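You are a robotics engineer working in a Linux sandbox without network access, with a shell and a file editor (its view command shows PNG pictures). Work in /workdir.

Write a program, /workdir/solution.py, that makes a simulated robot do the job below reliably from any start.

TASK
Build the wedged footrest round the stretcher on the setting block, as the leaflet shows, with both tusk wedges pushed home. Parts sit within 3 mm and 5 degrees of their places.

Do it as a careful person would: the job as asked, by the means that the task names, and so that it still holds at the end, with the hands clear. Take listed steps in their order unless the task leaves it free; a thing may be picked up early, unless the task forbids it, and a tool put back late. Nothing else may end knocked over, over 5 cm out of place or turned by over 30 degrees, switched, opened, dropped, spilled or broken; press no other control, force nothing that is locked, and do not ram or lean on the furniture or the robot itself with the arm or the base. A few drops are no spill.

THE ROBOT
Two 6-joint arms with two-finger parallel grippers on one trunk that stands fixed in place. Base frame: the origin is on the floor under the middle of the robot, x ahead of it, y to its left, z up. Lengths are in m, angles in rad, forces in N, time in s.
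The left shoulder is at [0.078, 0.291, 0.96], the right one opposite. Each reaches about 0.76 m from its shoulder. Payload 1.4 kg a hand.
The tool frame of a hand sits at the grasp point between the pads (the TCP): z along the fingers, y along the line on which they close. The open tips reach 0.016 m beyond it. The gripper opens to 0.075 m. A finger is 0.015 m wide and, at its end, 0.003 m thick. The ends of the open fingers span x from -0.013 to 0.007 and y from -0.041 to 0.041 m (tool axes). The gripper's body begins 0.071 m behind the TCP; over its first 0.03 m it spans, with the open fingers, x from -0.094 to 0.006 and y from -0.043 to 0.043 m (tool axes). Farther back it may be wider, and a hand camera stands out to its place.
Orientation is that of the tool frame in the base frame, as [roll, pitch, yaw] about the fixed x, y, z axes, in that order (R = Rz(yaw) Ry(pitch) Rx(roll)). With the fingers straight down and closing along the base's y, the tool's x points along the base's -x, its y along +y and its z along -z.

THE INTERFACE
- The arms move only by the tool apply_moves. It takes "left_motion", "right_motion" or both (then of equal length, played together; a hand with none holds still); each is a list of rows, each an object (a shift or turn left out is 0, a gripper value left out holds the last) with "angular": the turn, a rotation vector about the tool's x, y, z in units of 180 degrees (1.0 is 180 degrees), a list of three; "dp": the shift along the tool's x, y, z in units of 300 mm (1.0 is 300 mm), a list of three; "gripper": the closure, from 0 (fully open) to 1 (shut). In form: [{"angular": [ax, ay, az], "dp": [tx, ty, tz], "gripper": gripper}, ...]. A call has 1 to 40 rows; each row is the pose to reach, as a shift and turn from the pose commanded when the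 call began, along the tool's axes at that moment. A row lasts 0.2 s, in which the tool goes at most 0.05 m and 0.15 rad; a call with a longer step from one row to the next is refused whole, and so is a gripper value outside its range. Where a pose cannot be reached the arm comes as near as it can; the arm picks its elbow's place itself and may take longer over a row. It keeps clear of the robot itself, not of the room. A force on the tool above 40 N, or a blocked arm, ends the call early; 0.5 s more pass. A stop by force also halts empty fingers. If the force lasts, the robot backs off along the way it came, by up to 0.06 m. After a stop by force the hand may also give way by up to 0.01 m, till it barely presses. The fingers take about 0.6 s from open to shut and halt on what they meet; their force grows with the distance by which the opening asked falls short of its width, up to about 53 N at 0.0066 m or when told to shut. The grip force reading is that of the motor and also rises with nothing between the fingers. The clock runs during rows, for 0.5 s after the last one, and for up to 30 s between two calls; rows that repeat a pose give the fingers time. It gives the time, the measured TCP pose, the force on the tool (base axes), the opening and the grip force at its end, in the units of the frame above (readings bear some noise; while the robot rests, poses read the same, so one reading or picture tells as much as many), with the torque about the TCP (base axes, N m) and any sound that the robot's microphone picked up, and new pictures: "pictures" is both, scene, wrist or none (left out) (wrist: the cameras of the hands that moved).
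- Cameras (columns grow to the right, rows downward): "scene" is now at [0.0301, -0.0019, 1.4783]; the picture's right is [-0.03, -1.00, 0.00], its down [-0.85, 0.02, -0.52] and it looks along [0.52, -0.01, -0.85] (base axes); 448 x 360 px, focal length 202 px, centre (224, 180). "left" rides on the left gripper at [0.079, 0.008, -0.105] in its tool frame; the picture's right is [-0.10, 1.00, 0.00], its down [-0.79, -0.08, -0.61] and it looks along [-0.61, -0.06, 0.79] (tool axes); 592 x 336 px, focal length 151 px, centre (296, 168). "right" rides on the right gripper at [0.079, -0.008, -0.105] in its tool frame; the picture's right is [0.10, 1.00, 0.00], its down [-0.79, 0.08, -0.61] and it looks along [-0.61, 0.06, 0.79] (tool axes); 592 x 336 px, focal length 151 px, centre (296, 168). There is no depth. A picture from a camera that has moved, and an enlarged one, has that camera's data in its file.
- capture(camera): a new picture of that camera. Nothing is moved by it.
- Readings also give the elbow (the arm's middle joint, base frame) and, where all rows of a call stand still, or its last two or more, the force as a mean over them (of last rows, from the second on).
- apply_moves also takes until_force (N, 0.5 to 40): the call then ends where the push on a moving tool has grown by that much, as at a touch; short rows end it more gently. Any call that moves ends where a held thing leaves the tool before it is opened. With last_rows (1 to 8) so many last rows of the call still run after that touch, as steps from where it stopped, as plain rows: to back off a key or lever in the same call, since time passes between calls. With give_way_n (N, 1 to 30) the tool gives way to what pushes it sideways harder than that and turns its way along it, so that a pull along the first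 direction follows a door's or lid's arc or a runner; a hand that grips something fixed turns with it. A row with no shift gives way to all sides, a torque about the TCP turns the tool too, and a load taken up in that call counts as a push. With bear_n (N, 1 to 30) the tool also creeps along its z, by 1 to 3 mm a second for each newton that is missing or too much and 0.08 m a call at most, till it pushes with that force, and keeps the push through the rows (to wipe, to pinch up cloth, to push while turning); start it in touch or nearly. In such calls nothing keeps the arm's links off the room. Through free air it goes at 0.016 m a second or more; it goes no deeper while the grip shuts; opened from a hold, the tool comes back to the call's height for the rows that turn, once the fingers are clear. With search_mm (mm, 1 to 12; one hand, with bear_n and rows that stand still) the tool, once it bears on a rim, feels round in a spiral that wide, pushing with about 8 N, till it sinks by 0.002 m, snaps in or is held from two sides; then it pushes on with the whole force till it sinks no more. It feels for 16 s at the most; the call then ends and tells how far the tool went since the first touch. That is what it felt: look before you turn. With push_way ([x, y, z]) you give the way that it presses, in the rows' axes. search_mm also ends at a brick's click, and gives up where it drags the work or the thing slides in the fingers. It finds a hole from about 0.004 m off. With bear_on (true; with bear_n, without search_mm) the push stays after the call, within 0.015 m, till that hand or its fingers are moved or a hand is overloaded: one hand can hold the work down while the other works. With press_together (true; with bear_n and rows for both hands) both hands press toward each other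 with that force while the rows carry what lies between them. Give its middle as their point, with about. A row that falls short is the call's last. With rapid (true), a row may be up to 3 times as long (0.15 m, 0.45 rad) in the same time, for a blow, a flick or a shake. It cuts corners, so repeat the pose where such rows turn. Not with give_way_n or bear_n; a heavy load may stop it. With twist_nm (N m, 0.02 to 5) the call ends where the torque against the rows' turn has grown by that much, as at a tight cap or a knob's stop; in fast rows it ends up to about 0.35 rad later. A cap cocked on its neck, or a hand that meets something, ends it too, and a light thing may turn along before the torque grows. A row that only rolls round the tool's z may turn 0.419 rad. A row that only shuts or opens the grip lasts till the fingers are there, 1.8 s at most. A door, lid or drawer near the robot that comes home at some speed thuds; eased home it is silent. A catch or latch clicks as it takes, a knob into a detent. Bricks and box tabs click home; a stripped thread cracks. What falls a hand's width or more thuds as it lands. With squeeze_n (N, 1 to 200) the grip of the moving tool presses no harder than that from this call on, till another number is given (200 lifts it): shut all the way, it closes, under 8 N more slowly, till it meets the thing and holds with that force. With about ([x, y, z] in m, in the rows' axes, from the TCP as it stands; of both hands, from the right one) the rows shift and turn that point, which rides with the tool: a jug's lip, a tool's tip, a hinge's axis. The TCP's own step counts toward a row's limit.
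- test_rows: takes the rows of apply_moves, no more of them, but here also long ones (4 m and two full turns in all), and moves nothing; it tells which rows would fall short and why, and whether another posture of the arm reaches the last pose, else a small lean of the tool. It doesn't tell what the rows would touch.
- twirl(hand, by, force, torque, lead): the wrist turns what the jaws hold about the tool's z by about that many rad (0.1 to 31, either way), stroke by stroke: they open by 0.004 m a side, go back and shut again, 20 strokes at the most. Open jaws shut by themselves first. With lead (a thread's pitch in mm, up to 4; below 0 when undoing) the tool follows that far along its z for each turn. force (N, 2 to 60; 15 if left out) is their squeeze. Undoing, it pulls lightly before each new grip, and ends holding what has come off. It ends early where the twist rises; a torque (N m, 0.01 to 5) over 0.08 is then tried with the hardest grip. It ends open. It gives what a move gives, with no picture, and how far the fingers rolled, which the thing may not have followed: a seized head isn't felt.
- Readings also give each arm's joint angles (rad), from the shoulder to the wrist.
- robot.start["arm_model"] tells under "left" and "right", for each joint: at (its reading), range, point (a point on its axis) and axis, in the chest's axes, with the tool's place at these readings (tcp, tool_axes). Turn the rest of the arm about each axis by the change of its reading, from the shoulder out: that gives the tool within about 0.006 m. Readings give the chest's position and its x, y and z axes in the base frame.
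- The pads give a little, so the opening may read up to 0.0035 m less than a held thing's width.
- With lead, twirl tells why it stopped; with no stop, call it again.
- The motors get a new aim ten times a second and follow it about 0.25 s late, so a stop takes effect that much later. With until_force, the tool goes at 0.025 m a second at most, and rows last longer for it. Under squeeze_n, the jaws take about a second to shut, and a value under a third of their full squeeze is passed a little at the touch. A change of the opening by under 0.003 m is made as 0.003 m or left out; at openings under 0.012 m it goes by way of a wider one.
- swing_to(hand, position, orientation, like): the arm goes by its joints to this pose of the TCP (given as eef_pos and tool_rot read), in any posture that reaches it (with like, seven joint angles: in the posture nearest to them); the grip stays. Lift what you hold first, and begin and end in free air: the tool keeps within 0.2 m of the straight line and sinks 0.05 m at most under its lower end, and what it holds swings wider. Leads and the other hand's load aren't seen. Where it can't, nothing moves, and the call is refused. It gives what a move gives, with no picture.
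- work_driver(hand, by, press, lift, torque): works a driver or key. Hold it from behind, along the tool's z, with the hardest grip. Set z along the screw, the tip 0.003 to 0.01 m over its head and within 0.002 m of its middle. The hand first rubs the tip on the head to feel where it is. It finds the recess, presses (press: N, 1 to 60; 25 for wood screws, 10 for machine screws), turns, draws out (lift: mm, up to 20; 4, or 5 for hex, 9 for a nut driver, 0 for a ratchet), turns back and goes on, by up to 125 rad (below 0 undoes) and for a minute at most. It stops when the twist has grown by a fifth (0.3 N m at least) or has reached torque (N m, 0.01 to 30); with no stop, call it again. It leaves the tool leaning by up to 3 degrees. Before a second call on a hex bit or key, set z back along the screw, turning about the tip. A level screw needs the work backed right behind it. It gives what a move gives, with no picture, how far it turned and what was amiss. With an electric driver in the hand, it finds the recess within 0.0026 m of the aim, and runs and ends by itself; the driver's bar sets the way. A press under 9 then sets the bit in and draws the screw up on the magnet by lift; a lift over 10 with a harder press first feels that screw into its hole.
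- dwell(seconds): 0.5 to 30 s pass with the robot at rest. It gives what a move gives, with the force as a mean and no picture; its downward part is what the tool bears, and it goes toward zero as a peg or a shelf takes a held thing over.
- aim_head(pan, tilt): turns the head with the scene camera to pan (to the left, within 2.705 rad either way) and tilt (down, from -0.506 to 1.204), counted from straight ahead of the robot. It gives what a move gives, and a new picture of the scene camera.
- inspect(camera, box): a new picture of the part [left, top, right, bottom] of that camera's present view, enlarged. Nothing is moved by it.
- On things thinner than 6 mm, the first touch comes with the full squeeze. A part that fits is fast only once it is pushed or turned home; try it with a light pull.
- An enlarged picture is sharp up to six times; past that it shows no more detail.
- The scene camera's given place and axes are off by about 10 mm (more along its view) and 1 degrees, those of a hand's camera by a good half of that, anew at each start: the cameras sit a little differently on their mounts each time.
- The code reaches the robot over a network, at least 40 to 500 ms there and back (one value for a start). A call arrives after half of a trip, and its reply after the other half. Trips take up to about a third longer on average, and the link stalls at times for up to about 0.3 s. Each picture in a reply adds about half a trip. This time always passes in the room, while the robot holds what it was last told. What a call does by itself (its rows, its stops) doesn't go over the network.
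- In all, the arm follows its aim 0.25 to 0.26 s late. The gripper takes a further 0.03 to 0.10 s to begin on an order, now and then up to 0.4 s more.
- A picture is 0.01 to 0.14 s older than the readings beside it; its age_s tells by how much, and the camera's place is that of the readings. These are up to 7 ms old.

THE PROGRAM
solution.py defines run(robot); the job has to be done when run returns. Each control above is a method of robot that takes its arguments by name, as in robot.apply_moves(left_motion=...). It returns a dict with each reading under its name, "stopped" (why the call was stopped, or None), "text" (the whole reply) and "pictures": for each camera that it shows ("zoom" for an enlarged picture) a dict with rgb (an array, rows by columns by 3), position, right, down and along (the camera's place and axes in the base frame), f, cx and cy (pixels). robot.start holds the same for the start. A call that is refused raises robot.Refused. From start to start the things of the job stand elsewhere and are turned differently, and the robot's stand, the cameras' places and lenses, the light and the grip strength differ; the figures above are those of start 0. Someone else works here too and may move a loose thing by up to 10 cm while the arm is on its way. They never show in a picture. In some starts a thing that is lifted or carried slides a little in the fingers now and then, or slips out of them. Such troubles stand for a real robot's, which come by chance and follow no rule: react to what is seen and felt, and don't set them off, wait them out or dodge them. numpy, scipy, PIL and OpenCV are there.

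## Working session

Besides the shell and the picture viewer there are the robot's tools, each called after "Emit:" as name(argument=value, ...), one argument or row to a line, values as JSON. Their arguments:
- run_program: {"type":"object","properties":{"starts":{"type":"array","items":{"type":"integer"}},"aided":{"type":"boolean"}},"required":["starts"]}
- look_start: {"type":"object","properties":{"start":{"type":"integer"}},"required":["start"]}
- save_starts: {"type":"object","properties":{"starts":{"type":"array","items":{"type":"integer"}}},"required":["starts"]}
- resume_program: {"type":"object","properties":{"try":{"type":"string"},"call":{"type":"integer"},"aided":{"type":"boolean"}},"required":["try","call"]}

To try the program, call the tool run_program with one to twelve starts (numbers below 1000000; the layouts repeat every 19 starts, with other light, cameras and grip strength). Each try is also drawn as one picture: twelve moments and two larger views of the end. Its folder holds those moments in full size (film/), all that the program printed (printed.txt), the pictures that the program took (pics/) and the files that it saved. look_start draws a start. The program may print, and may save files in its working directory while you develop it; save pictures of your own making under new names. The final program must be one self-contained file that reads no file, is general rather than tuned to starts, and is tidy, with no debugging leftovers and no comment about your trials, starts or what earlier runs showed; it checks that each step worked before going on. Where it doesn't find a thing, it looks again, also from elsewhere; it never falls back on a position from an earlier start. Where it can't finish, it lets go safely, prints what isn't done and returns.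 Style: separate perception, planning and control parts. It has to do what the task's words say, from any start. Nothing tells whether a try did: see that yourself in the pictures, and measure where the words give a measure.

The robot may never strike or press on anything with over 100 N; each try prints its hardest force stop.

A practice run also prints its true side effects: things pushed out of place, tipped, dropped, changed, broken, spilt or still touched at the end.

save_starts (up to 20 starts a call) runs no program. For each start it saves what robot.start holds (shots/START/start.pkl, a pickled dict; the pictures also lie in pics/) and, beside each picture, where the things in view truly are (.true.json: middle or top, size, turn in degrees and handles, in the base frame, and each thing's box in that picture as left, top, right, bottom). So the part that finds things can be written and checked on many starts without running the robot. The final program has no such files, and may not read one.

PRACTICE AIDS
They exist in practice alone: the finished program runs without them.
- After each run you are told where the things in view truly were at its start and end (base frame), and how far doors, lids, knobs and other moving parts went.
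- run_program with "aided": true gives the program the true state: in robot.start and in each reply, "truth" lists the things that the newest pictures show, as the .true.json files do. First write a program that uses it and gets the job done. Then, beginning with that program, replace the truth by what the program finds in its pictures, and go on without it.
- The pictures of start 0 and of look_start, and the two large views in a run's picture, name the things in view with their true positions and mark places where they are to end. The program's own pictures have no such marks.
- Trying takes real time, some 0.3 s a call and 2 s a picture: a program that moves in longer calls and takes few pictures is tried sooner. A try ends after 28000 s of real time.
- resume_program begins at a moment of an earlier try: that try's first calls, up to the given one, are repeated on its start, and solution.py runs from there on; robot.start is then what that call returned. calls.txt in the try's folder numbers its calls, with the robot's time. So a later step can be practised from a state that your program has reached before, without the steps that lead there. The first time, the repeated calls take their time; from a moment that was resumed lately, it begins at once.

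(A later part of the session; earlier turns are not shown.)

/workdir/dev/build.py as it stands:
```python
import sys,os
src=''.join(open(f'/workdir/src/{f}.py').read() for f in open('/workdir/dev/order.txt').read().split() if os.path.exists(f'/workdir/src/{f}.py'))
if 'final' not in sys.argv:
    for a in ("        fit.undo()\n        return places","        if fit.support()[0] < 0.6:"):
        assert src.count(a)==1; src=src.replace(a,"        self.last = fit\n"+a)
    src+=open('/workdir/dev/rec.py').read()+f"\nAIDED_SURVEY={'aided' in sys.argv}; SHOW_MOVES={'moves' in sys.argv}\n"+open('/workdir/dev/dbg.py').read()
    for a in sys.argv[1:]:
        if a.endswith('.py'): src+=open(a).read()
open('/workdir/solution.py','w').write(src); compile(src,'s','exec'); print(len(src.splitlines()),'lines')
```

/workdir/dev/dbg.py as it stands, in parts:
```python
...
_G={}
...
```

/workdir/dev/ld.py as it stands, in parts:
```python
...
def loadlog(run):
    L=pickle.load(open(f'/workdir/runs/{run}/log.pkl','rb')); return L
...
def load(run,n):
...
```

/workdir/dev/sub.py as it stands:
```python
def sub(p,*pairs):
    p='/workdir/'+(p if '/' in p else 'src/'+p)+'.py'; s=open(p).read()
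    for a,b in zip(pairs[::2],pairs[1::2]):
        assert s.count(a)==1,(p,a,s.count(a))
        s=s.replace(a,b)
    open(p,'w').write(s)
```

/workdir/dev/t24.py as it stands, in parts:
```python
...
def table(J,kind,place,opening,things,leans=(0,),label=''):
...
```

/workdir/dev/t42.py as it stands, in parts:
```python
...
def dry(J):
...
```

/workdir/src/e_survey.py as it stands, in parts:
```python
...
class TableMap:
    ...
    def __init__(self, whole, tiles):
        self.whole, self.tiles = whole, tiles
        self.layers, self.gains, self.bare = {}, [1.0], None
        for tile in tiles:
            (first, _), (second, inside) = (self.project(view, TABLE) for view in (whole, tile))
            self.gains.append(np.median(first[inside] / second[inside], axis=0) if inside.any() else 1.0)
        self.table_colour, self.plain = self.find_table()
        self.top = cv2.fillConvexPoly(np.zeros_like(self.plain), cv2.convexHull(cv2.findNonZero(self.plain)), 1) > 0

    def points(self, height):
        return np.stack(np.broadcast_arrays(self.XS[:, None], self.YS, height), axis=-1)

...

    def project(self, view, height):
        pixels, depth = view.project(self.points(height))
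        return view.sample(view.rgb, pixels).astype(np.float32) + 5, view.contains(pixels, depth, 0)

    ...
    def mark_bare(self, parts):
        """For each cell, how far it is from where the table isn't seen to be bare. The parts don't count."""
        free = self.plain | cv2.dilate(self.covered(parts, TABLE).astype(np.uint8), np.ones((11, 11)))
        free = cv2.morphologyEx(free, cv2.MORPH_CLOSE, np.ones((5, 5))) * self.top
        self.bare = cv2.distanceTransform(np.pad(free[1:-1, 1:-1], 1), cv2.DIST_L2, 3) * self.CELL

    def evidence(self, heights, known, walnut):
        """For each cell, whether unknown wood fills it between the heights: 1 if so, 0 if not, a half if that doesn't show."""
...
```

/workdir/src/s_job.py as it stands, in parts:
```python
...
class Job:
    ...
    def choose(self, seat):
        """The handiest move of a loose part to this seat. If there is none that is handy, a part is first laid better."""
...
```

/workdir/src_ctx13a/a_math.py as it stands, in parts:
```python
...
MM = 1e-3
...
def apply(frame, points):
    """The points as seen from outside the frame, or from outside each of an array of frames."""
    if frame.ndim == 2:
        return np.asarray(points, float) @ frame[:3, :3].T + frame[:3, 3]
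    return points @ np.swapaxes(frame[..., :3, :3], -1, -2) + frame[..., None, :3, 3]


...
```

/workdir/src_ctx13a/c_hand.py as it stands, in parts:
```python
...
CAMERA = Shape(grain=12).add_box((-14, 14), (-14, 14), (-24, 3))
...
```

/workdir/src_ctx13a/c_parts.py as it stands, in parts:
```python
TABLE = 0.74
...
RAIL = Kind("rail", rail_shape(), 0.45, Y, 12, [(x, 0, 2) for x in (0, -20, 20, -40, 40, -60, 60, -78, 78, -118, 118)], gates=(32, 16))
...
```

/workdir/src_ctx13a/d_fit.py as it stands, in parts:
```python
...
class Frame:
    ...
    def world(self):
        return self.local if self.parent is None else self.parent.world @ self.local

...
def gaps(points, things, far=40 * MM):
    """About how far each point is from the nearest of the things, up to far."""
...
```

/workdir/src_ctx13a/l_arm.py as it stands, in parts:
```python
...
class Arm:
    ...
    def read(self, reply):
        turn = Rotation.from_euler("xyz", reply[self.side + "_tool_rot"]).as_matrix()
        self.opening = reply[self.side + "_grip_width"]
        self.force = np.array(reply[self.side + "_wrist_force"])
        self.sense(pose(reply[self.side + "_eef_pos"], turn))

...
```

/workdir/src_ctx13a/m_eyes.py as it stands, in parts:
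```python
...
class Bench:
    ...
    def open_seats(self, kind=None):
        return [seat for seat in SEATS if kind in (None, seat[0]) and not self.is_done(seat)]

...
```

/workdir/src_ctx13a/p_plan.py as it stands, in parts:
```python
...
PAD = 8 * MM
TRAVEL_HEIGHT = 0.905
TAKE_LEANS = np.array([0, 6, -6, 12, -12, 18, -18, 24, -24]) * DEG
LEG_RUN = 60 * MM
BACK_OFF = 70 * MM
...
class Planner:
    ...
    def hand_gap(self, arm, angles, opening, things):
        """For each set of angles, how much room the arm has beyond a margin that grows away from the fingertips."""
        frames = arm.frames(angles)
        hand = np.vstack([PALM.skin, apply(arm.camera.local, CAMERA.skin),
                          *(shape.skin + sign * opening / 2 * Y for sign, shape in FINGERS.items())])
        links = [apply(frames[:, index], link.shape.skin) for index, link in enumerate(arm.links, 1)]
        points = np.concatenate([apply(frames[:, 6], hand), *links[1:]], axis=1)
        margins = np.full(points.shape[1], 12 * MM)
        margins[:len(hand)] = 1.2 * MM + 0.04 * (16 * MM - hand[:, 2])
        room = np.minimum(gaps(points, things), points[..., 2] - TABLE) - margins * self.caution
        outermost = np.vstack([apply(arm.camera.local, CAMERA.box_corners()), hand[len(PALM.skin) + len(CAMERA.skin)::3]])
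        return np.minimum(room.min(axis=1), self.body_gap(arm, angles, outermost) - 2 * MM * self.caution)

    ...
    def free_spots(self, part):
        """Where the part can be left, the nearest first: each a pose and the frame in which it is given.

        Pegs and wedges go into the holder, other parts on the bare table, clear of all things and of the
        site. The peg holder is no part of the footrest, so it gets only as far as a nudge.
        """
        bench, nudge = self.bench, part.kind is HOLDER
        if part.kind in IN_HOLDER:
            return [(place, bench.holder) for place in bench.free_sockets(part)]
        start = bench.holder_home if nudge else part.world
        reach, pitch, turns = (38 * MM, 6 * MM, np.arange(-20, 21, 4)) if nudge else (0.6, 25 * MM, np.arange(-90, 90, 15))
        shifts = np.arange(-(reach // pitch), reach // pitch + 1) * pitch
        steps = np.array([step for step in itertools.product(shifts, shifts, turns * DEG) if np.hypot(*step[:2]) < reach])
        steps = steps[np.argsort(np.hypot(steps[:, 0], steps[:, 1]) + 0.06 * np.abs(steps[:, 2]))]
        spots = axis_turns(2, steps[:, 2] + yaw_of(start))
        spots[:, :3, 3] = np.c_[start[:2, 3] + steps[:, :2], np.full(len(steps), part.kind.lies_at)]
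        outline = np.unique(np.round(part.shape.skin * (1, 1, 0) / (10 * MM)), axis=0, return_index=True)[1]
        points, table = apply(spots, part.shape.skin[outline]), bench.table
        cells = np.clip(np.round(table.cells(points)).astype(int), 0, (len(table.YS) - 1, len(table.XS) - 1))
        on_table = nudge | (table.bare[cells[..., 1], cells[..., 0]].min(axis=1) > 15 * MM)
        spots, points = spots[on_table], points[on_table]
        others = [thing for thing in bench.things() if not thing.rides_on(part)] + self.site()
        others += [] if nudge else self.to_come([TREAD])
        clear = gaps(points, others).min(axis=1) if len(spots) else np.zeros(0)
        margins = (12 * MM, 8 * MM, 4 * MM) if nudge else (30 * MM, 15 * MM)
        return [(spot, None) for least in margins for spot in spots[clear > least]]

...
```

```bash
cd /workdir; cat dev/chk.py; cat dev/ld.py | head -30; grep -h "along" runs/037_start1{59,60,63}/dbg.txt | cut -c1-220; python3 - <<'E'
exec(open('/workdir/dev/ld.py').read())
L=loadlog('037_start159'); last=None
for i,l in enumerate(L):
    k=[t['centre'] for t in l['r'].get('truth',[]) if t['name']=='star knob' and t['centre'][0]<0.44]
    if k and k!=last: print(i,l['name'],k,l['r'].get('right_eef_pos')); last=k
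E
```

```text
"""chk.py run : worst distance of parts from their places (absolute), from the last truths"""
import pickle,glob,sys,numpy as np
P={'leg board':[(0,e*100,800) for e in (1,-1)],'tusk wedge':[(0,e*118,805.5) for e in (1,-1)],'notched rail':[(s*52.5,0,844) for s in (1,-1)],
   'walnut peg':[(s*35,e*100,858) for s in (1,-1) for e in (1,-1)],'tread board':[(s*35,0,869) for s in (1,-1)],'tenoned stretcher':[(0,0,799)]}
for d in sorted(glob.glob(f'/workdir/runs/{sys.argv[1]}_start*')):
    L=pickle.load(open(d+'/log.pkl','rb')); S=[t for l in L for t in l['r'].get('truth',[]) if t['name']=='tenoned stretcher'][0]['centre']
    T=[t for l in L if l['r'].get('pictures') for t in l['r'].get('truth',[])][::-1]; out=[]
    for k,ps in P.items():
        e=[]
        for p in ps:
            q=np.array(p)+(S[0]*1e3,S[1]*1e3,0)
            t=next((t for t in T if t['name']==k and np.linalg.norm(np.array(t['centre'])*1e3-q)<15),None)
            e.append(np.inf if t is None else np.linalg.norm(np.array(t['centre'])*1e3-q))
        out.append(f'{k.split()[-1][:4]} {max(e):.1f}')
    print(d[-8:],*out)
exec(open('/workdir/dev/t17.py').read().split("if __name__")[0])
def loadlog(run):
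    L=pickle.load(open(f'/workdir/runs/{run}/log.pkl','rb')); return L
def dec(p): return dict(p,rgb=cv2.imdecode(p['rgb'],1))
def load(run,n):
    L=loadlog(run); st=dict(L[0]['r']); st['pictures']={k:dec(p) for k,p in st['pictures'].items()}
    _G['rec']=F=Fake(st); J=Job(F); b=J.bench
    S=[s for s in pickle.load(open(f'/workdir/runs/{run}/states.pkl','rb')) if s['n']<=n][-1]
    fr=[*b.parts,*[a.hand for a in J.rig.arms]]
    for p,(l,i) in zip(b.parts,S['parts']): p.local,p.parent=l,None if i is None else fr[i]
    b.block.parent=None; b.block.local,b.holder_home=S['block'],S['home']; b.table=FakeTable(S['block']); b.table.bare=S['bare'].astype(float)
    b.leaflets=[Frame(l,Shape(grain=100).add_solid(k/MM),name='leaflet') for l,k in S['leaflets']]; J.eyes.head.local=S['head']
    for a,d in zip(J.rig.arms,S['arms']):
        a.state,a.covariance,a.opening,a.rest,a.rest_place=d['state'],d['covariance'],d['opening'],d['rest'],d['rest_place']; a.camera.local=d['mount']; a.sense(d['reading']); a.command=a.reading
    def put(m): print('   SHIFT',m.part.name,m.arm.side,'lean',round(np.linalg.norm(difference(m.take,m.grip)[3:])/DEG),np.round(m.way_out[-1]*1e3),_six(difference(m.goal,m.part.world))[[0,1,5]]); m.part.local,m.part.parent=m.place,m.base
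    J.skills.pick=lambda m:None; J.skills.deliver=put; J.L=L
    return J
def relook(run,n,snap=None):
    """replay the look that ended at call n"""
    J=load(run,max(n,pickle.load(open(f'/workdir/runs/{run}/states.pkl','rb'))[0]['n'])); b=J.bench; fr=[*b.parts,*[a.hand for a in J.rig.arms]]
    S=snap or [s for s in pickle.load(open(f'/workdir/runs/{run}/snaps.pkl','rb')) if s['n']<n][-1]
    for p,(l,i) in zip(b.parts,S['parts']): p.local,p.parent=l,None if i is None else fr[i]
    J.eyes.head.local=S['head']
    for a,d in zip(J.rig.arms,S['arms']):
        a.state,a.covariance,a.opening,a.rest,a.rest_place=d['state'],d['covariance'],d['opening'],d['rest'],d['rest_place']; a.camera.local=d['mount']; a.sense(d['reading']); a.held=None if d['held'] is None else b.parts[d['held']]
    it=iter(J.L[S['n']+1:]); J.eyes.samples['scene']=dec(J.L[6]['r']['pictures']['scene']) if 'scene' in J.L[6]['r']['pictures'] else J.eyes.samples['scene']
    J.eyes.enlarge=lambda *a:dec(next(it)['r']['pictures']['zoom'])
    arm=J.rig.arms[S['arm']=='right']
    J.go=lambda:J.eyes.look(arm,S['focus'],S['close'],{b.parts[i]:v for i,v in S['doubts'].items()},**S['k'])
    return J
[223] along [-106.4  105.2] est [np.float64(-106.9), np.float64(105.0)] [0.98, 1.0] [[501, 106, 800, -90.0, 0], [502, -105, 800, -90.0, 0]]
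[230] along [-100.8   99.3] est [np.float64(-98.7), np.float64(97.4)] [1.0, 0.98] [[501, 101, 800, -90.0, 0], [501, -99, 800, -90.0, 0]]
[435] along [-1.4] est [np.float64(-0.9)] [1.0] [[500, 101, 800, -90.0, 0], [502, -98, 800, -90.0, 0]]
[699] along [-1.3] est [np.float64(-1.1)] [1.0] [[500, 101, 800, -90.0, 0], [501, -98, 800, -90.0, 0]]
[102] along [-107.2  105.9] est [np.float64(-106.8), np.float64(106.6)] [1.0, 1.0] [[502, 107, 800, -90.0, 0], [501, -105, 800, -90.0, 0]]
[106] along [-99.7 100.6] est [np.float64(-97.8), np.float64(99.1)] [0.99, 0.99] [[502, 100, 800, -90.0, 0], [501, -100, 800, -90.0, 0]]
[332] along [-1.4] est [np.float64(-1.0)] [0.98] [[501, 101, 800, -90.0, 0], [501, -98, 800, -90.0, 0]]
[334] along [-1.2] est [np.float64(-1.0)] [0.96] [[501, 101, 800, -90.0, 0], [501, -99, 800, -90.0, 0]]
[336] along [-0.9] est [np.float64(-1.0)] [0.94] [[501, 101, 800, -90.0, 0], [501, -99, 800, -90.0, 0]]
[338] along [-0.6] est [np.float64(-1.0)] [0.98] [[501, 101, 800, -90.0, 0], [501, -99, 800, -90.0, 0]]
[586] along [-0.7] est [np.float64(-0.7)] [1.0] [[501, 101, 800, -90.0, 0], [501, -99, 800, -90.0, 0]]
[121] along [-110.3  107.8] est [np.float64(-110.1), np.float64(107.8)] [0.97, 0.99] [[502, 160, 800, -90.0, 0], [501, -57, 800, -90.0, 0]]
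[128] along [-100.4  100.5] est [np.float64(-99.2), np.float64(99.2)] [0.96, 0.98] [[501, 150, 800, -90.0, 0], [500, -50, 800, -90.0, 0]]
[348] along [-1.1] est [np.float64(-0.3)] [0.91] [[502, 151, 800, -91.0, 0], [500, -49, 800, -91.0, 0]]
[655] along [-1.2] est [np.float64(-0.6)] [1.0] [[502, 151, 800, -90.0, 0], [502, -49, 800, -90.0, 0]]
5 apply_moves [[0.396, -0.56, 0.752]] [0.1506, -0.549, 0.9989]
351 apply_moves [[0.397, -0.563, 0.754]] [0.4888, -0.4399, 0.768]
352 apply_moves [[0.398, -0.563, 0.754]] [0.4883, -0.4408, 0.7674]
354 apply_moves [[0.399, -0.566, 0.752]] [0.4865, -0.44, 0.7924]
```

```bash
cd /workdir; grep -n "^\[3[345][0-9]\]" runs/037_start159/dbg.txt | cut -c1-230; ls runs/037_start159/ov_03[45]*; grep -h " plan " runs/03[4567]*/dbg.txt | grep -o "plan [a-z]* .*tilt', -\?[0-9]*" | awk '{print $2,$NF}' | awk '{k=$1" "int($2/10+100.5)*10-1000; c[k]++} END{for(k in c) print k,c[k]}' | sort -k1,1 -k2,2n | tr '\n' ';'
```

```text
112:[333] look l hand[ 0.3 -0.1  0.7 -0.  -0.1  0. ] str:0.99/215 peg:1.00/47 leg:0.98/194 tre:0.89/47 leg:0.93/638 tre:1.00/97 wed:0.50/2 wed:1.00/11 |   (3.0s)
113:[335] opening 0.0188 [0.0188]
114:[342] look l hand[ 0.3 -0.1  0.1  0.1  0.   0.1] str:1.00/259 peg:0.89/67 leg:0.97/193 tre:1.00/56 leg:0.94/648 tre:1.00/83 wed:1.00/33 wed:1.00/11 |   (2.7s)
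115:[342] FITTED wedge -1 0 [-0.   0.1 -0. ] 0.7 748s [[501, 119, 805, 90.0, 0], [502, -117, 805, -90.0, 0]]
116:[342] plan rail [ 516. -407.  756.] ('right', array([-46.,   0.,   7.]), 'tilt', 50, 'yaw', 47, 91, 'lean', 0, 1, 'drop', 0) (0.3s)
117:[347] look r hand[-0.3 -0.2 -0.2  0.2  0.1  0. ] str:1.00/35 peg:0.94/53 leg:0.92/88 rai:1.00/81 tre:0.70/54 leg:1.00/10 rai:0.98/168 tre:0.63/23 peg:0.76/9 peg:0.70/9 peg:1.00/7 wed:0.81/21 |   (1.9s)
118:[349] look r hand[-0.1  0.3 -0.2  0.1  0.   0.1] str:1.00/19 peg:0.93/25 leg:0.93/78 rai:0.96/99 tre:0.96/19 leg:0.85/15 rai:0.95/156 tre:0.80/10 peg:1.00/8 peg:1.00/9 peg:1.00/7 peg:1.00/10 wed:0.95/15 |   (0.9s)
119:[353] opening 0 [0.0112]
120:[356] look r hand[-0.4  0.5  0.6 -0.1  0.   0.1] str:0.98/38 peg:1.00/22 leg:0.96/154 rai:0.96/69 tre:0.96/23 leg:0.97/63 rai:1.00/130 tre:0.87/25 wed:0.91/16 | rai[ 1.3 -0.5 -0.7  0.3  0.6  0.5]  (1.0s)
121:[359] look r hand[ 0.6 -0.3  0.4 -0.  -0.1 -0.1] str:1.00/17 peg:1.00/6 leg:0.86/316 rai:0.94/65 tre:0.96/18 leg:0.91/76 tre:1.00/75 wed:1.00/10 |   (2.4s)
runs/037_start159/ov_0342.jpg
runs/037_start159/ov_0347.jpg
runs/037_start159/ov_0349.jpg
runs/037_start159/ov_0356.jpg
runs/037_start159/ov_0359.jpg
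leg 10 33;leg 20 16;leg 30 7;leg 40 2;leg 50 4;peg 0 5;peg 10 47;peg 20 37;peg 30 26;peg 40 8;peg 50 2;rail 0 1;rail 10 10;rail 20 12;rail 30 18;rail 40 4;rail 50 19;tread 10 11;tread 20 13;tread 30 21;tread 40 16;tread 50 8;wedge -20 7;wedge -10 4;wedge 0 21;wedge 10 3;wedge 40 3;wedge 50 22;wedge 60 2;
```

View /workdir/runs/037_start159/film.png

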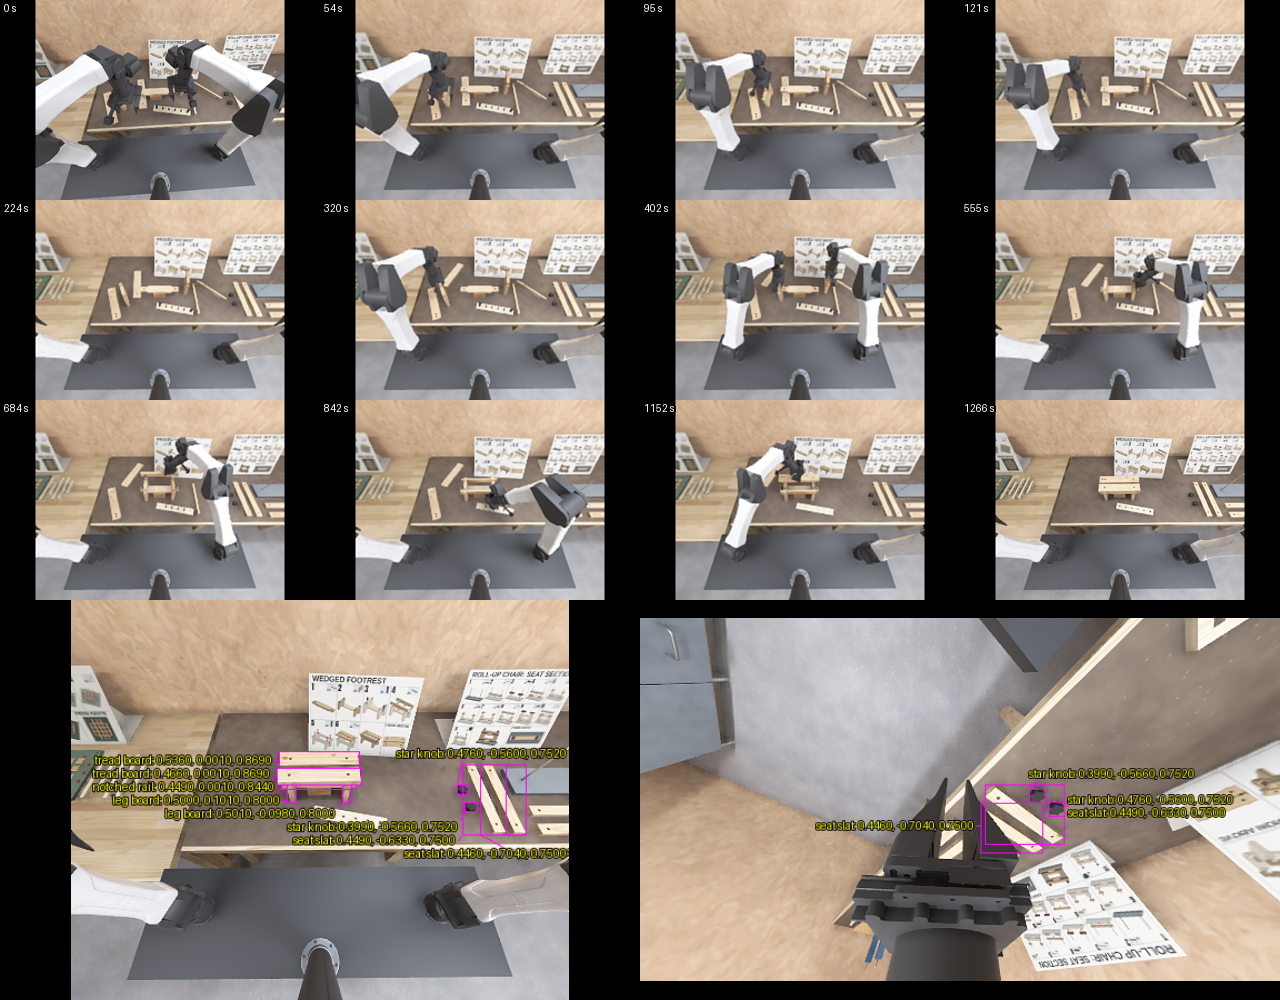

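```bash
cd /workdir; python3 - <<'E'
import pickle,glob,numpy as np,cv2
n=0
for d in sorted(glob.glob('/workdir/runs/0[23]*_start*')):
    try: L=pickle.load(open(d+'/log.pkl','rb'))
    except Exception: continue
    T=[t for l in L for t in l['r'].get('truth',[])]
    if len(L)<300 or not T: continue
    n+=1
    for name in {t['name'] for t in T}-{'leg board','tenoned stretcher','notched rail','tread board','peg holder','tusk wedge','walnut peg'}:
        c=np.unique(np.array([t['centre'] for t in T if t['name']==name]),axis=0)
        D=np.linalg.norm(c[:,None]-c,axis=2); D=D[(D>0.0015)&(D<0.04)]
        if len(D): print(d[-12:],name,np.round(D.max()*1e3))
print(n)
ims=[]
for d in sorted(glob.glob('/workdir/runs/03[67]_start*'))[:15]:
    S=pickle.load(open(d+'/states.pkl','rb')) if glob.glob(d+'/states.pkl') else None
    if not S or S[0]['bare'] is None: continue
    m=cv2.imread(sorted(glob.glob(d+'/map_*.jpg'))[0]); m=m[:,m.shape[1]//2:].copy()
    b=(S[0]['bare'].astype(float)==0)[::-1,::-1]; m[b]=m[b]*0.5+np.array([127,0,0]); ims.append(m[30:240])
ims=ims[:12]
cv2.imwrite('/workdir/v/a.png',np.vstack([np.hstack(ims[i:i+3]) for i in range(0,12,3)]))
E
```

```text
025_start102 star knob 7.0
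029_start121 star knob 2.0
034_start136 star knob 2.0
035_start140 star knob 2.0
037_start159 star knob 7.0
75
```

View /workdir/v/a.png

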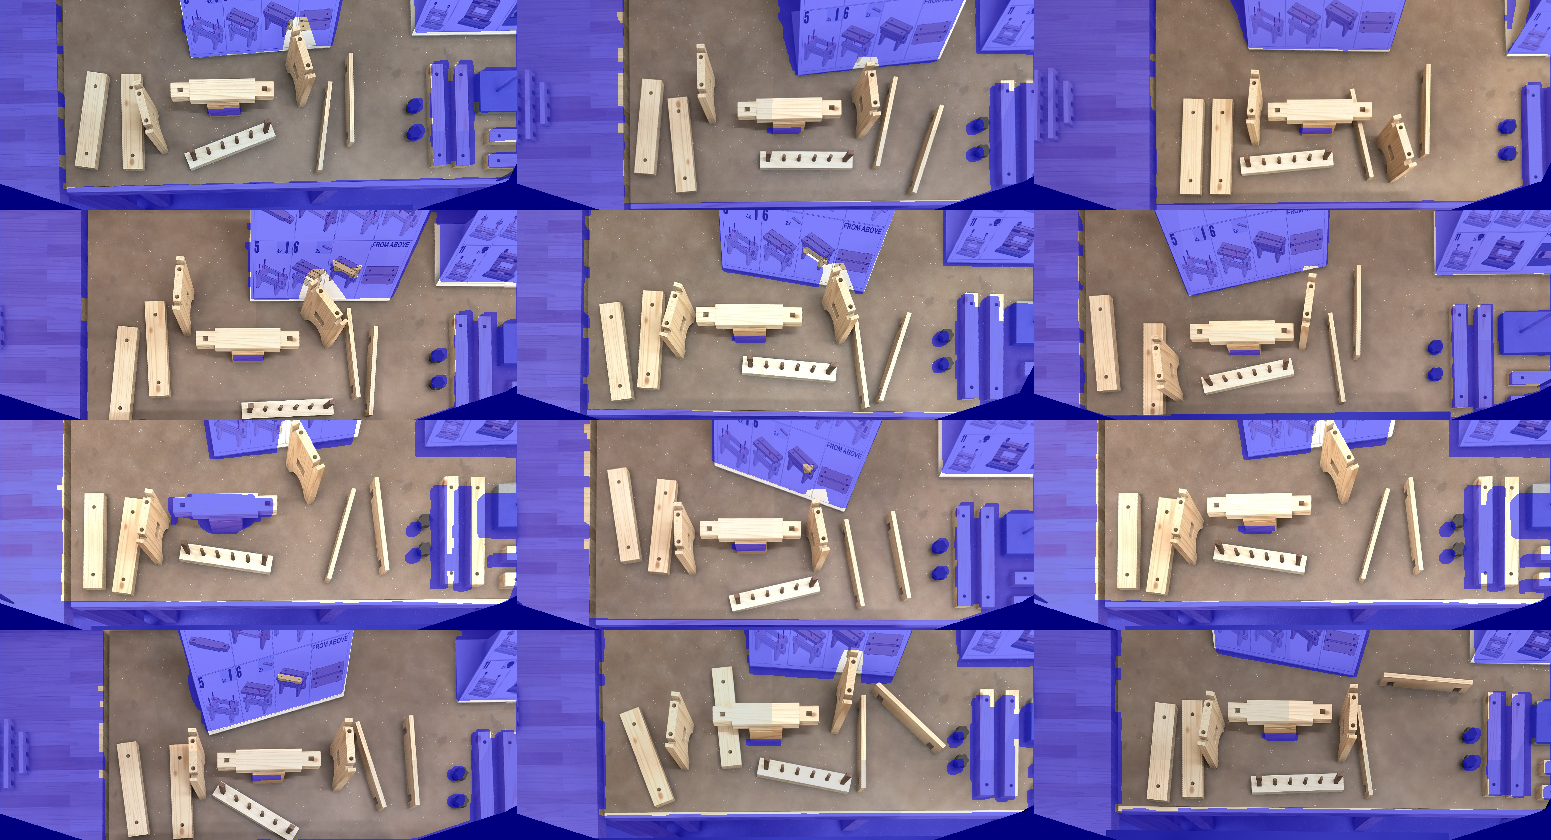

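```bash
cd /workdir; cat dev/t42.py; grep -n "class FakeTable" -A8 dev/t17.py; grep -n "def gaps" -A22 src/b_shape.py
```

```text
"""offline planner with arm errors of real runs: t42.py layouts first last"""
exec(open('/workdir/dev/t17.py').read().split("if __name__")[0])
_G['quiet']=True; REAL=pickle.load(open('/workdir/dev/real.pkl','rb'))
def real(l,i):
    R=REAL[i]; J=make(l); b=J.bench; W=R['W']
    for p in [*b.parts,b.block,*b.leaflets]:
        if p.parent is None: p.local=W@p.local
    b.holder_home=b.holder.world
    for a,(state,mount) in zip(J.rig.arms,R['arms']): a.chain=Chain(R['st'],a.side); a.state=state; a.camera.local=mount
    return J
def dry(J):
    b=J.bench; out=[]
    def loosen(f):
        for c in (1,.65,.42,.3,.3):
            J.planner.caution=c
            try:
                r=f()
                if c<1: out.append(f'<<c{c}>>')
                return r
            except NoWay as e: err=e
        raise err
    try:
        loosen(J.clear_site)
        for seat in [SEATS[1],SEATS[0]]+SEATS[2:]:
            m=loosen(lambda:J.choose(seat)); t=m.part.world@m.grip; m.part.parent,m.part.local=b.stretcher,m.place
            out.append(f"{seat[0].name[0]}{m.arm.side[0].upper()}{np.arctan2(-t[2,0],-t[2,2])/DEG:.0f}"+(f'/L{np.linalg.norm(m.lean)/DEG:.0f}' if m.lean.any() else '')+(f'/T{np.linalg.norm(difference(m.take,m.grip)[3:])/DEG:.0f}' if np.abs(m.take-m.grip).max()>0.01 else '')+('*' if len(m.way_out)>1 else '')+(f'/D{m.drop*1e3:.0f}' if m.drop else ''))
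    except Trouble as e: out.append('FAIL '+str(e))
    return ' '.join(out)
if __name__=='__main__':
  for l in map(int,sys.argv[1].split(',')):
    for i in range(int(sys.argv[2]),min(len(REAL),int(sys.argv[3]))):
        t0=time.time(); print('layout',l,'real',i,dry(real(l,i)),f'{time.time()-t0:.0f}s')
11:class FakeTable(TableMap):
12-    def __init__(s,st):
13-        P=s.points(0)-st[:3,3]; ok=(P[...,0]>-0.27)&(P[...,0]<0.3)&(P[...,1]>-0.52)&(P[...,1]<0.47)
14-        s.bare=cv2.distanceTransform(ok.astype(np.uint8),cv2.DIST_L2,3)*s.CELL
15-def make(s):
16-    _G['rec']=F=Fake(pickle.load(open(f'/workdir/shots/{s}/start.pkl','rb'))); J=Job(F); b=J.bench; T=layout(s); used=[]
17-    P=lambda t:upright(t['centre'],t['yaw']*DEG)
18-    for p in b.parts:
19-        if p.parent is None:
```

```bash
cd /workdir; cp src/*.py src_ctx13a/; python3 - <<'E'
exec(open('dev/sub.py').read())
sub('e_survey','''        self.top = cv2.fillConvexPoly(np.zeros_like(self.plain), cv2.convexHull(cv2.findNonZero(self.plain)), 1) > 0
''','''        self.top = cv2.fillConvexPoly(np.zeros_like(self.plain), cv2.convexHull(cv2.findNonZero(self.plain)), 1) > 0
        self.clutter = np.zeros_like(self.plain)
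''','''    def project(self, view, height):
''','''    def at(self, layer, points):
        """What a layer of the map holds under the points."""
        cells = np.clip(np.round(self.cells(points)).astype(int), 0, (len(self.YS) - 1, len(self.XS) - 1))
        return layer[cells[..., 1], cells[..., 0]]

    def project(self, view, height):
''','''        """For each cell, how far it is from where the table isn't seen to be bare. The parts don't count."""
''','''        """For each cell, how far it is from where the table isn't seen to be bare, and whether other things lie there.

        The parts don't count.
        """
''','''cv2.DIST_L2, 3) * self.CELL
''','''cv2.DIST_L2, 3) * self.CELL
        self.clutter = cv2.dilate(cv2.erode(self.top.astype(np.uint8), np.ones((17, 17))) * (free == 0), np.ones((5, 5)))
''')
sub('p_plan','''        cells = np.clip(np.round(table.cells(points)).astype(int), 0, (len(table.YS) - 1, len(table.XS) - 1))
        on_table = nudge | (table.bare[cells[..., 1], cells[..., 0]].min(axis=1) > 15 * MM)
''','''        on_table = nudge | (table.at(table.bare, points).min(axis=1) > 15 * MM)
''','''        room = np.minimum(gaps(points, things), points[..., 2] - TABLE) - margins * self.caution
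''','''        ground = TABLE + CLUTTER_HEIGHT * min(self.caution, 1) * self.bench.table.at(self.bench.table.clutter, points)
        room = np.minimum(gaps(points, things), points[..., 2] - ground) - margins * self.caution
''','''TRAVEL_HEIGHT = 0.905
''','''TRAVEL_HEIGHT = 0.905
CLUTTER_HEIGHT = 26 * MM
''')
E
python3 dev/build.py
sed -i 's/        s.bare=cv2.distanceTransform(ok.astype(np.uint8),cv2.DIST_L2,3)\*s.CELL/&; s.clutter=np.zeros(ok.shape,np.uint8)/' dev/t17.py
cat > dev/t57.py <<'E'
"""plans with and without clutter, from the first state of runs"""
exec(open('/workdir/dev/ld.py').read())
exec('def dry'+open('/workdir/dev/t42.py').read().split('def dry')[1].split("if __name__")[0]); _G['quiet']=True
import io,contextlib
for run in sys.argv[1:]:
    res=[]
    for c in (0,1):
        J=load(run,pickle.load(open(f'/workdir/runs/{run}/states.pkl','rb'))[0]['n']); t=J.bench.table; free=(t.bare>0).astype(np.uint8)
        top=cv2.fillConvexPoly(np.zeros_like(free),cv2.convexHull(cv2.findNonZero(free)),1)
        t.clutter=c*cv2.dilate(cv2.erode(top,np.ones((17,17)))*(free==0),np.ones((5,5)))
        o=io.StringIO(); t0=time.time()
        with contextlib.redirect_stdout(o): r=dry(J)
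        res.append((r+' | '+' '.join(l.split()[1] for l in o.getvalue().splitlines() if 'SHIFT' in l),round(time.time()-t0)))
    print(run[4:],int(run[9:])%19,res[0],*(['\n      ->  ',res[1]] if res[0][0]!=res[1][0] else ['same',res[1][1]]),flush=True)
E
R=$(ls -d runs/037* runs/036* runs/035* runs/025_start102 | grep -v 036_start156 | cut -d/ -f2); (python3 dev/t57.py $(echo "$R" | awk 'NR%2') > /tmp/o1.txt 2>&1 &  python3 dev/t57.py $(echo "$R" | awk 'NR%2==0') > /tmp/o2.txt 2>&1; wait); cat /tmp/o1.txt /tmp/o2.txt
```

```text
2733 lines
Still running in the background as job /tmp/bash_jobs.1000/47206e6cba8a (pid 21485).
```

```bash
cat /tmp/o1.txt /tmp/o2.txt
```

```text
start102 7 ('lL10 lR20 wR40 wL0 rR50 rR20 pR30 pL20 pR10 pL30 tL40 tL30 | leg tread', 61) same 61
start138 5 ('lL10 lR10 wR40 wL9/D5 rR40 rR20 pR20 pL10 pR10 pL10 tL20 tL10 | ', 5) same 5
start140 7 ('lL10 lR20 wR40 wL0 rR50 rR20 pR30 pL20 pR10 pL30 tL40 tL30 | leg tread', 57) same 52
start142 9 ('lL20 lR10 wR40 wL40 rR20 rR10 pR10 pL30 pR10 pR10 tR40 tL30 | peg wedge', 9) same 8
start144 11 ('lL10 lR20 wR39 wL10/D5 rR50 rR30 pR30 pL20 pR10 pL20 tL40 tL20 | ', 5) same 5
start148 15 ('lL10 lR10 wR-0 wL-10 rR30 rR10 pR20 pL20 pR10 pR20 tL30 tL20 | ', 4) same 4
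start151 18 ('lL10 lR10 wR41 wL1 rR30 rR10 pR10 pL10 pR10 pL10 tL20 tL10 | ', 5) same 5
start154 2 ('lL10 lR10 wR40 wL-1 rL30 rR20 pL30 pL-0 pL-0 pL-0 tL10 tL10 | peg', 7) same 7
start156 4 ('lL10 lR30 wR40 wL0 rL50 rR30 pR30 pL20 pR20 pL10 tL30 tL10 | peg', 6) same 6
start159 7 ('<<c0.65>> lL10 lR20 wR40 wL0 rR50 rR20 pR20 pL20 pR10 pL30 tL40 tL30 | leg tread', 130) same 115
start161 9 ('lL20 lR10 wR40 wL40 rR20 rR10 pR10 pR20 pR10 pR10 tL50 tL30 | peg wedge', 8) same 8
start163 11 ('lL10 lR20 wR40 wL10/D5 rR50 rR30 pR30 pL20 pR20 pL10 tL40 tL20 | ', 4) same 5
start137 4 ('lL10 lR30 wR40 wL0 rL50 rR30 pL30 pL20 pR20 pL10 tL30 tL10 | peg', 6) same 6
start139 6 ('lL10 lR10 wR40 wL-20 rR20 rR10 pR10 pL10 pR10 pL10 tL30 tL20 | peg', 9) same 7
start141 8 ('lL20 lR20 wR40 wL0 rR40 rR20/T12 pR30 pL30 pR10 pL20 tL40 tL30 | ', 5) same 5
start143 10 ('lL10 lR10 wR40 wL-0 rR30 rR10 pR20 pL20 pR10 pL-0 tL30 tL20 | peg', 6) same 7
start146 13 ('lL10 lR20 wR40 wL9/D5 rR50 rR30 pR30 pL20 pR20 pL20 tL30 tL20 | peg', 7) same 7
start149 16 ('lL10 lR10 wR40 wL40 rR20 rR10 pR10 pL20 pR10 pL10 tR30 tL30 | leg rail wedge', 78) same 78
start153 1 ('lL10 lR10 wR40 wL-0 rR30 rR20 pR20 pL10 pR10 pL20 tL20 tL10 | wedge', 6) same 6
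start157 5 ('lL10 lR10 wR40 wL9/D5 rR40 rR20 pR20 pL10 pR10 pL10 tL20 tL10 | ', 5) same 5
start158 6 ('lL10 lR10 wR41 wL-19 rR20 rR10 pR10 pL10 pR10 pL10 tL30 tL20 | peg', 6) same 6
start160 8 ('lL20 lR20 wR40 wL1 rR50 rR20/T12 pR30 pL30 pR10 pL20 tL40 tL30 | ', 4) same 4
start162 10 ('lL10 lR10 wR40 wL-0 rR30 rR10 pR10 pL20 pR10 pL10 tL30 tL20 | peg', 6) same 6
start164 12 ('lL40 lR30 wR40 wL-19 rR50/L9 rR30 pR40 pL40 pR20 pL20 tL50/L6 tL40 | ', 62) same 62
```

```bash
cd /workdir; cat > dev/t58.py <<'E'
exec(open('/workdir/dev/ld.py').read())
for run in sys.argv[1:]:
    S=pickle.load(open(f'/workdir/runs/{run}/states.pkl','rb'))
    for s in S:
        J=load(run,s['n']); seats=J.bench.open_seats()
        if seats[0][0] is not RAIL: continue
        for c in (0,1):
            J=load(run,s['n']); t=J.bench.table; free=(t.bare>0).astype(np.uint8)
            top=cv2.fillConvexPoly(np.zeros_like(free),cv2.convexHull(cv2.findNonZero(free)),1)
            t.clutter=c*cv2.dilate(cv2.erode(top,np.ones((17,17)))*(free==0),np.ones((5,5)))
            m=J.choose(seats[0]); cam=apply(m.part.world@m.take@m.arm.camera.local,CAMERA.skin); low=cam[cam[:,2]<0.772]
            print(c,'  camera low',np.round(cam[:,2].min()*1e3),len(low) and (np.round(low.min(0)*1e3),np.round(low.max(0)*1e3)),t.at(t.clutter,low).sum())
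E
python3 dev/t58.py 037_start159 025_start102 034_start136
```

```text
[0] plan rail [ 516. -407.  756.] ('right', array([-46.,   0.,   7.]), 'tilt', 50, 'yaw', 47, 91, 'lean', 0, 1, 'drop', 0) (0.4s)
0   camera low 757.0 (array([ 372., -570.,  757.]), array([ 411., -532.,  772.])) 0
[0] plan rail [ 442. -272.  756.] ('right', array([-26.,   0.,   7.]), 'tilt', 50, 'yaw', 1, 91, 'lean', 0, 1, 'drop', 0) (0.4s)
1   camera low 757.0 (array([ 257., -295.,  757.]), array([ 286., -265.,  772.])) 0
[0] plan rail [ 442. -272.  756.] ('right', array([-3.,  0., 10.]), 'tilt', 20, 'yaw', 0, 91, 'lean', 0, 1, 'drop', 0) (0.1s)
0   camera low 826.0 0 0
[0] plan rail [ 442. -272.  756.] ('right', array([-3.,  0., 10.]), 'tilt', 20, 'yaw', 0, 91, 'lean', 0, 1, 'drop', 0) (0.1s)
1   camera low 826.0 0 0
[0] plan rail [ 521. -411.  756.] ('right', array([-46.,   0.,   7.]), 'tilt', 50, 'yaw', 47, 90, 'lean', 0, 1, 'drop', 0) (0.4s)
0   camera low 750.0 (array([ 380., -576.,  750.]), array([ 419., -536.,  767.])) 0
[0] plan rail [ 448. -276.  756.] ('right', array([-26.,   0.,   7.]), 'tilt', 50, 'yaw', -1, 90, 'lean', 0, 1, 'drop', 0) (0.4s)
1   camera low 750.0 (array([ 265., -301.,  750.]), array([ 293., -271.,  767.])) 0
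[0] plan rail [ 448. -275.  756.] ('right', array([-3.,  0., 10.]), 'tilt', 20, 'yaw', -1, 90, 'lean', 0, 1, 'drop', 0) (0.1s)
0   camera low 819.0 0 0
[0] plan rail [ 448. -275.  756.] ('right', array([-3.,  0., 10.]), 'tilt', 20, 'yaw', -1, 90, 'lean', 0, 1, 'drop', 0) (0.1s)
1   camera low 819.0 0 0
[0] >> shift rail 
   SHIFT rail right lean 0 [ 0.  0. 30.] [ 200. -100.  -15.]
[0] plan rail [ 596. -536.  756.] ('right', array([-26.,   0.,   7.]), 'tilt', 50, 'yaw', 46, 92, 'lean', 6, 1, 'drop', 0) (19.3s)
0   camera low 760.0 (array([ 469., -673.,  760.]), array([ 508., -635.,  772.])) 0
[0] >> shift rail 
   SHIFT rail right lean 0 [ 0.  0. 30.] [ 200. -100.  -15.]
[0] plan rail [ 596. -536.  756.] ('right', array([-26.,   0.,   7.]), 'tilt', 50, 'yaw', 46, 92, 'lean', 6, 1, 'drop', 0) (19.0s)
1   camera low 760.0 (array([ 469., -673.,  760.]), array([ 508., -635.,  772.])) 0
[0] plan rail [ 359. -202.  756.] ('right', array([ 1., -0., 10.]), 'tilt', 10, 'yaw', 102, 92, 'lean', 0, 1, 'drop', 0) (0.1s)
0   camera low 841.0 0 0
[0] plan rail [ 359. -202.  756.] ('right', array([ 1., -0., 10.]), 'tilt', 10, 'yaw', 102, 92, 'lean', 0, 1, 'drop', 0) (0.1s)
1   camera low 841.0 0 0
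```

```bash
cd /workdir; for f in runs/03[0-7]*/dbg.txt; do awk -v f=$(echo $f | cut -d/ -f2) '/>> recentre/{s=s" |"} /along \[ ?-?[0-9.]+\] est/{match($0,/along \[[^]]*\]/); s=s" "substr($0,RSTART+7,RLENGTH-8)} END{print f,s}' $f; done | awk 'NF>5'; for r in 030 031 034 035 036 037; do python3 dev/chk.py $r; done | awk '{m=0; for(i=3;i<=NF;i+=2) if($i>m) m=$i; printf "%s ",m}'
```

```text
030_start131  | -2.1 -1.6 -1.1 -0.8 -0.6 | -1.3
030_start133  | 3.6 2.5 2.3 2. 1.9 1.7 1.5 1. 0.8 -2.6 | -2.4 -1.9 -1.8 -1.4 -1.3 -1.1 -0.9 -0.5
031_start147  | -1.8 -1.5 -1.3 -1.2 -0.7 | -1.5 -1.2 -0.8 -0.6
031_start152  | -1.5 -1.2 -0.9 -0.6 | -0.9
034_start133  | -1.6 -1.3 -1.1 -0.8 -0.3 | -0.9
034_start136  | 2.7 2.3 2.1 1.6 0.9 0.5 | 0.8
034_start145  | -2.9 -2.1 -1.4 -1.2 -0.4 | -1.6 -1.2 -1.2 -1. -0.7 -0.6
034_start150  | -2.1 -1.7 -1.1 -0.4 | -0.6
034_start155  | 2.1 1.8 1.3 1.3 1.1 1.1 1. 0.8 0.6 | 1.5 1.5 1.2 1. 1. 0.7
035_start140  | -2.2 -1.8 -1.5 -0.9 -0.6 | -1.
035_start141  | -4.4 -3.2 -2.5 -2.3 -2. -1.2 -0.3 | -1.3
035_start142  | -1.6 -1.4 -1.3 -1.1 -0.6 | -1.1
035_start143  | -1.6 -1.3 -1.2 -1. -0.7 -0.6 | -0.9
036_start157  | -2.1 -1.7 -1.5 -1.3 -1.1 -0.5 | -1.1
037_start158  | -1.4 -1.3 -1.3 -1.1 -0.9 -0.4 | -0.8
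037_start160  | -1.4 -1.2 -0.9 -0.6 | -0.7
037_start161  | -1.7 -1.6 -1.6 -1.3 -1. -0.8 -0.6 | -0.9
inf 1.5 1.8 2.2 2.2 2.2 1.5 inf inf inf inf inf inf 1.8 inf 1.5 1.8 1.8 2.2 1.4 1.5 1.5 1.4 2.1 2.0 1.8 2.0 1.8 2.1 2.1 1.5 1.1 1.5 1.4 1.5 2.0 1.5 1.4 inf 2.2 1.4 1.4 2.3 1.1 1.1 1.5 2.5 1.8 
```

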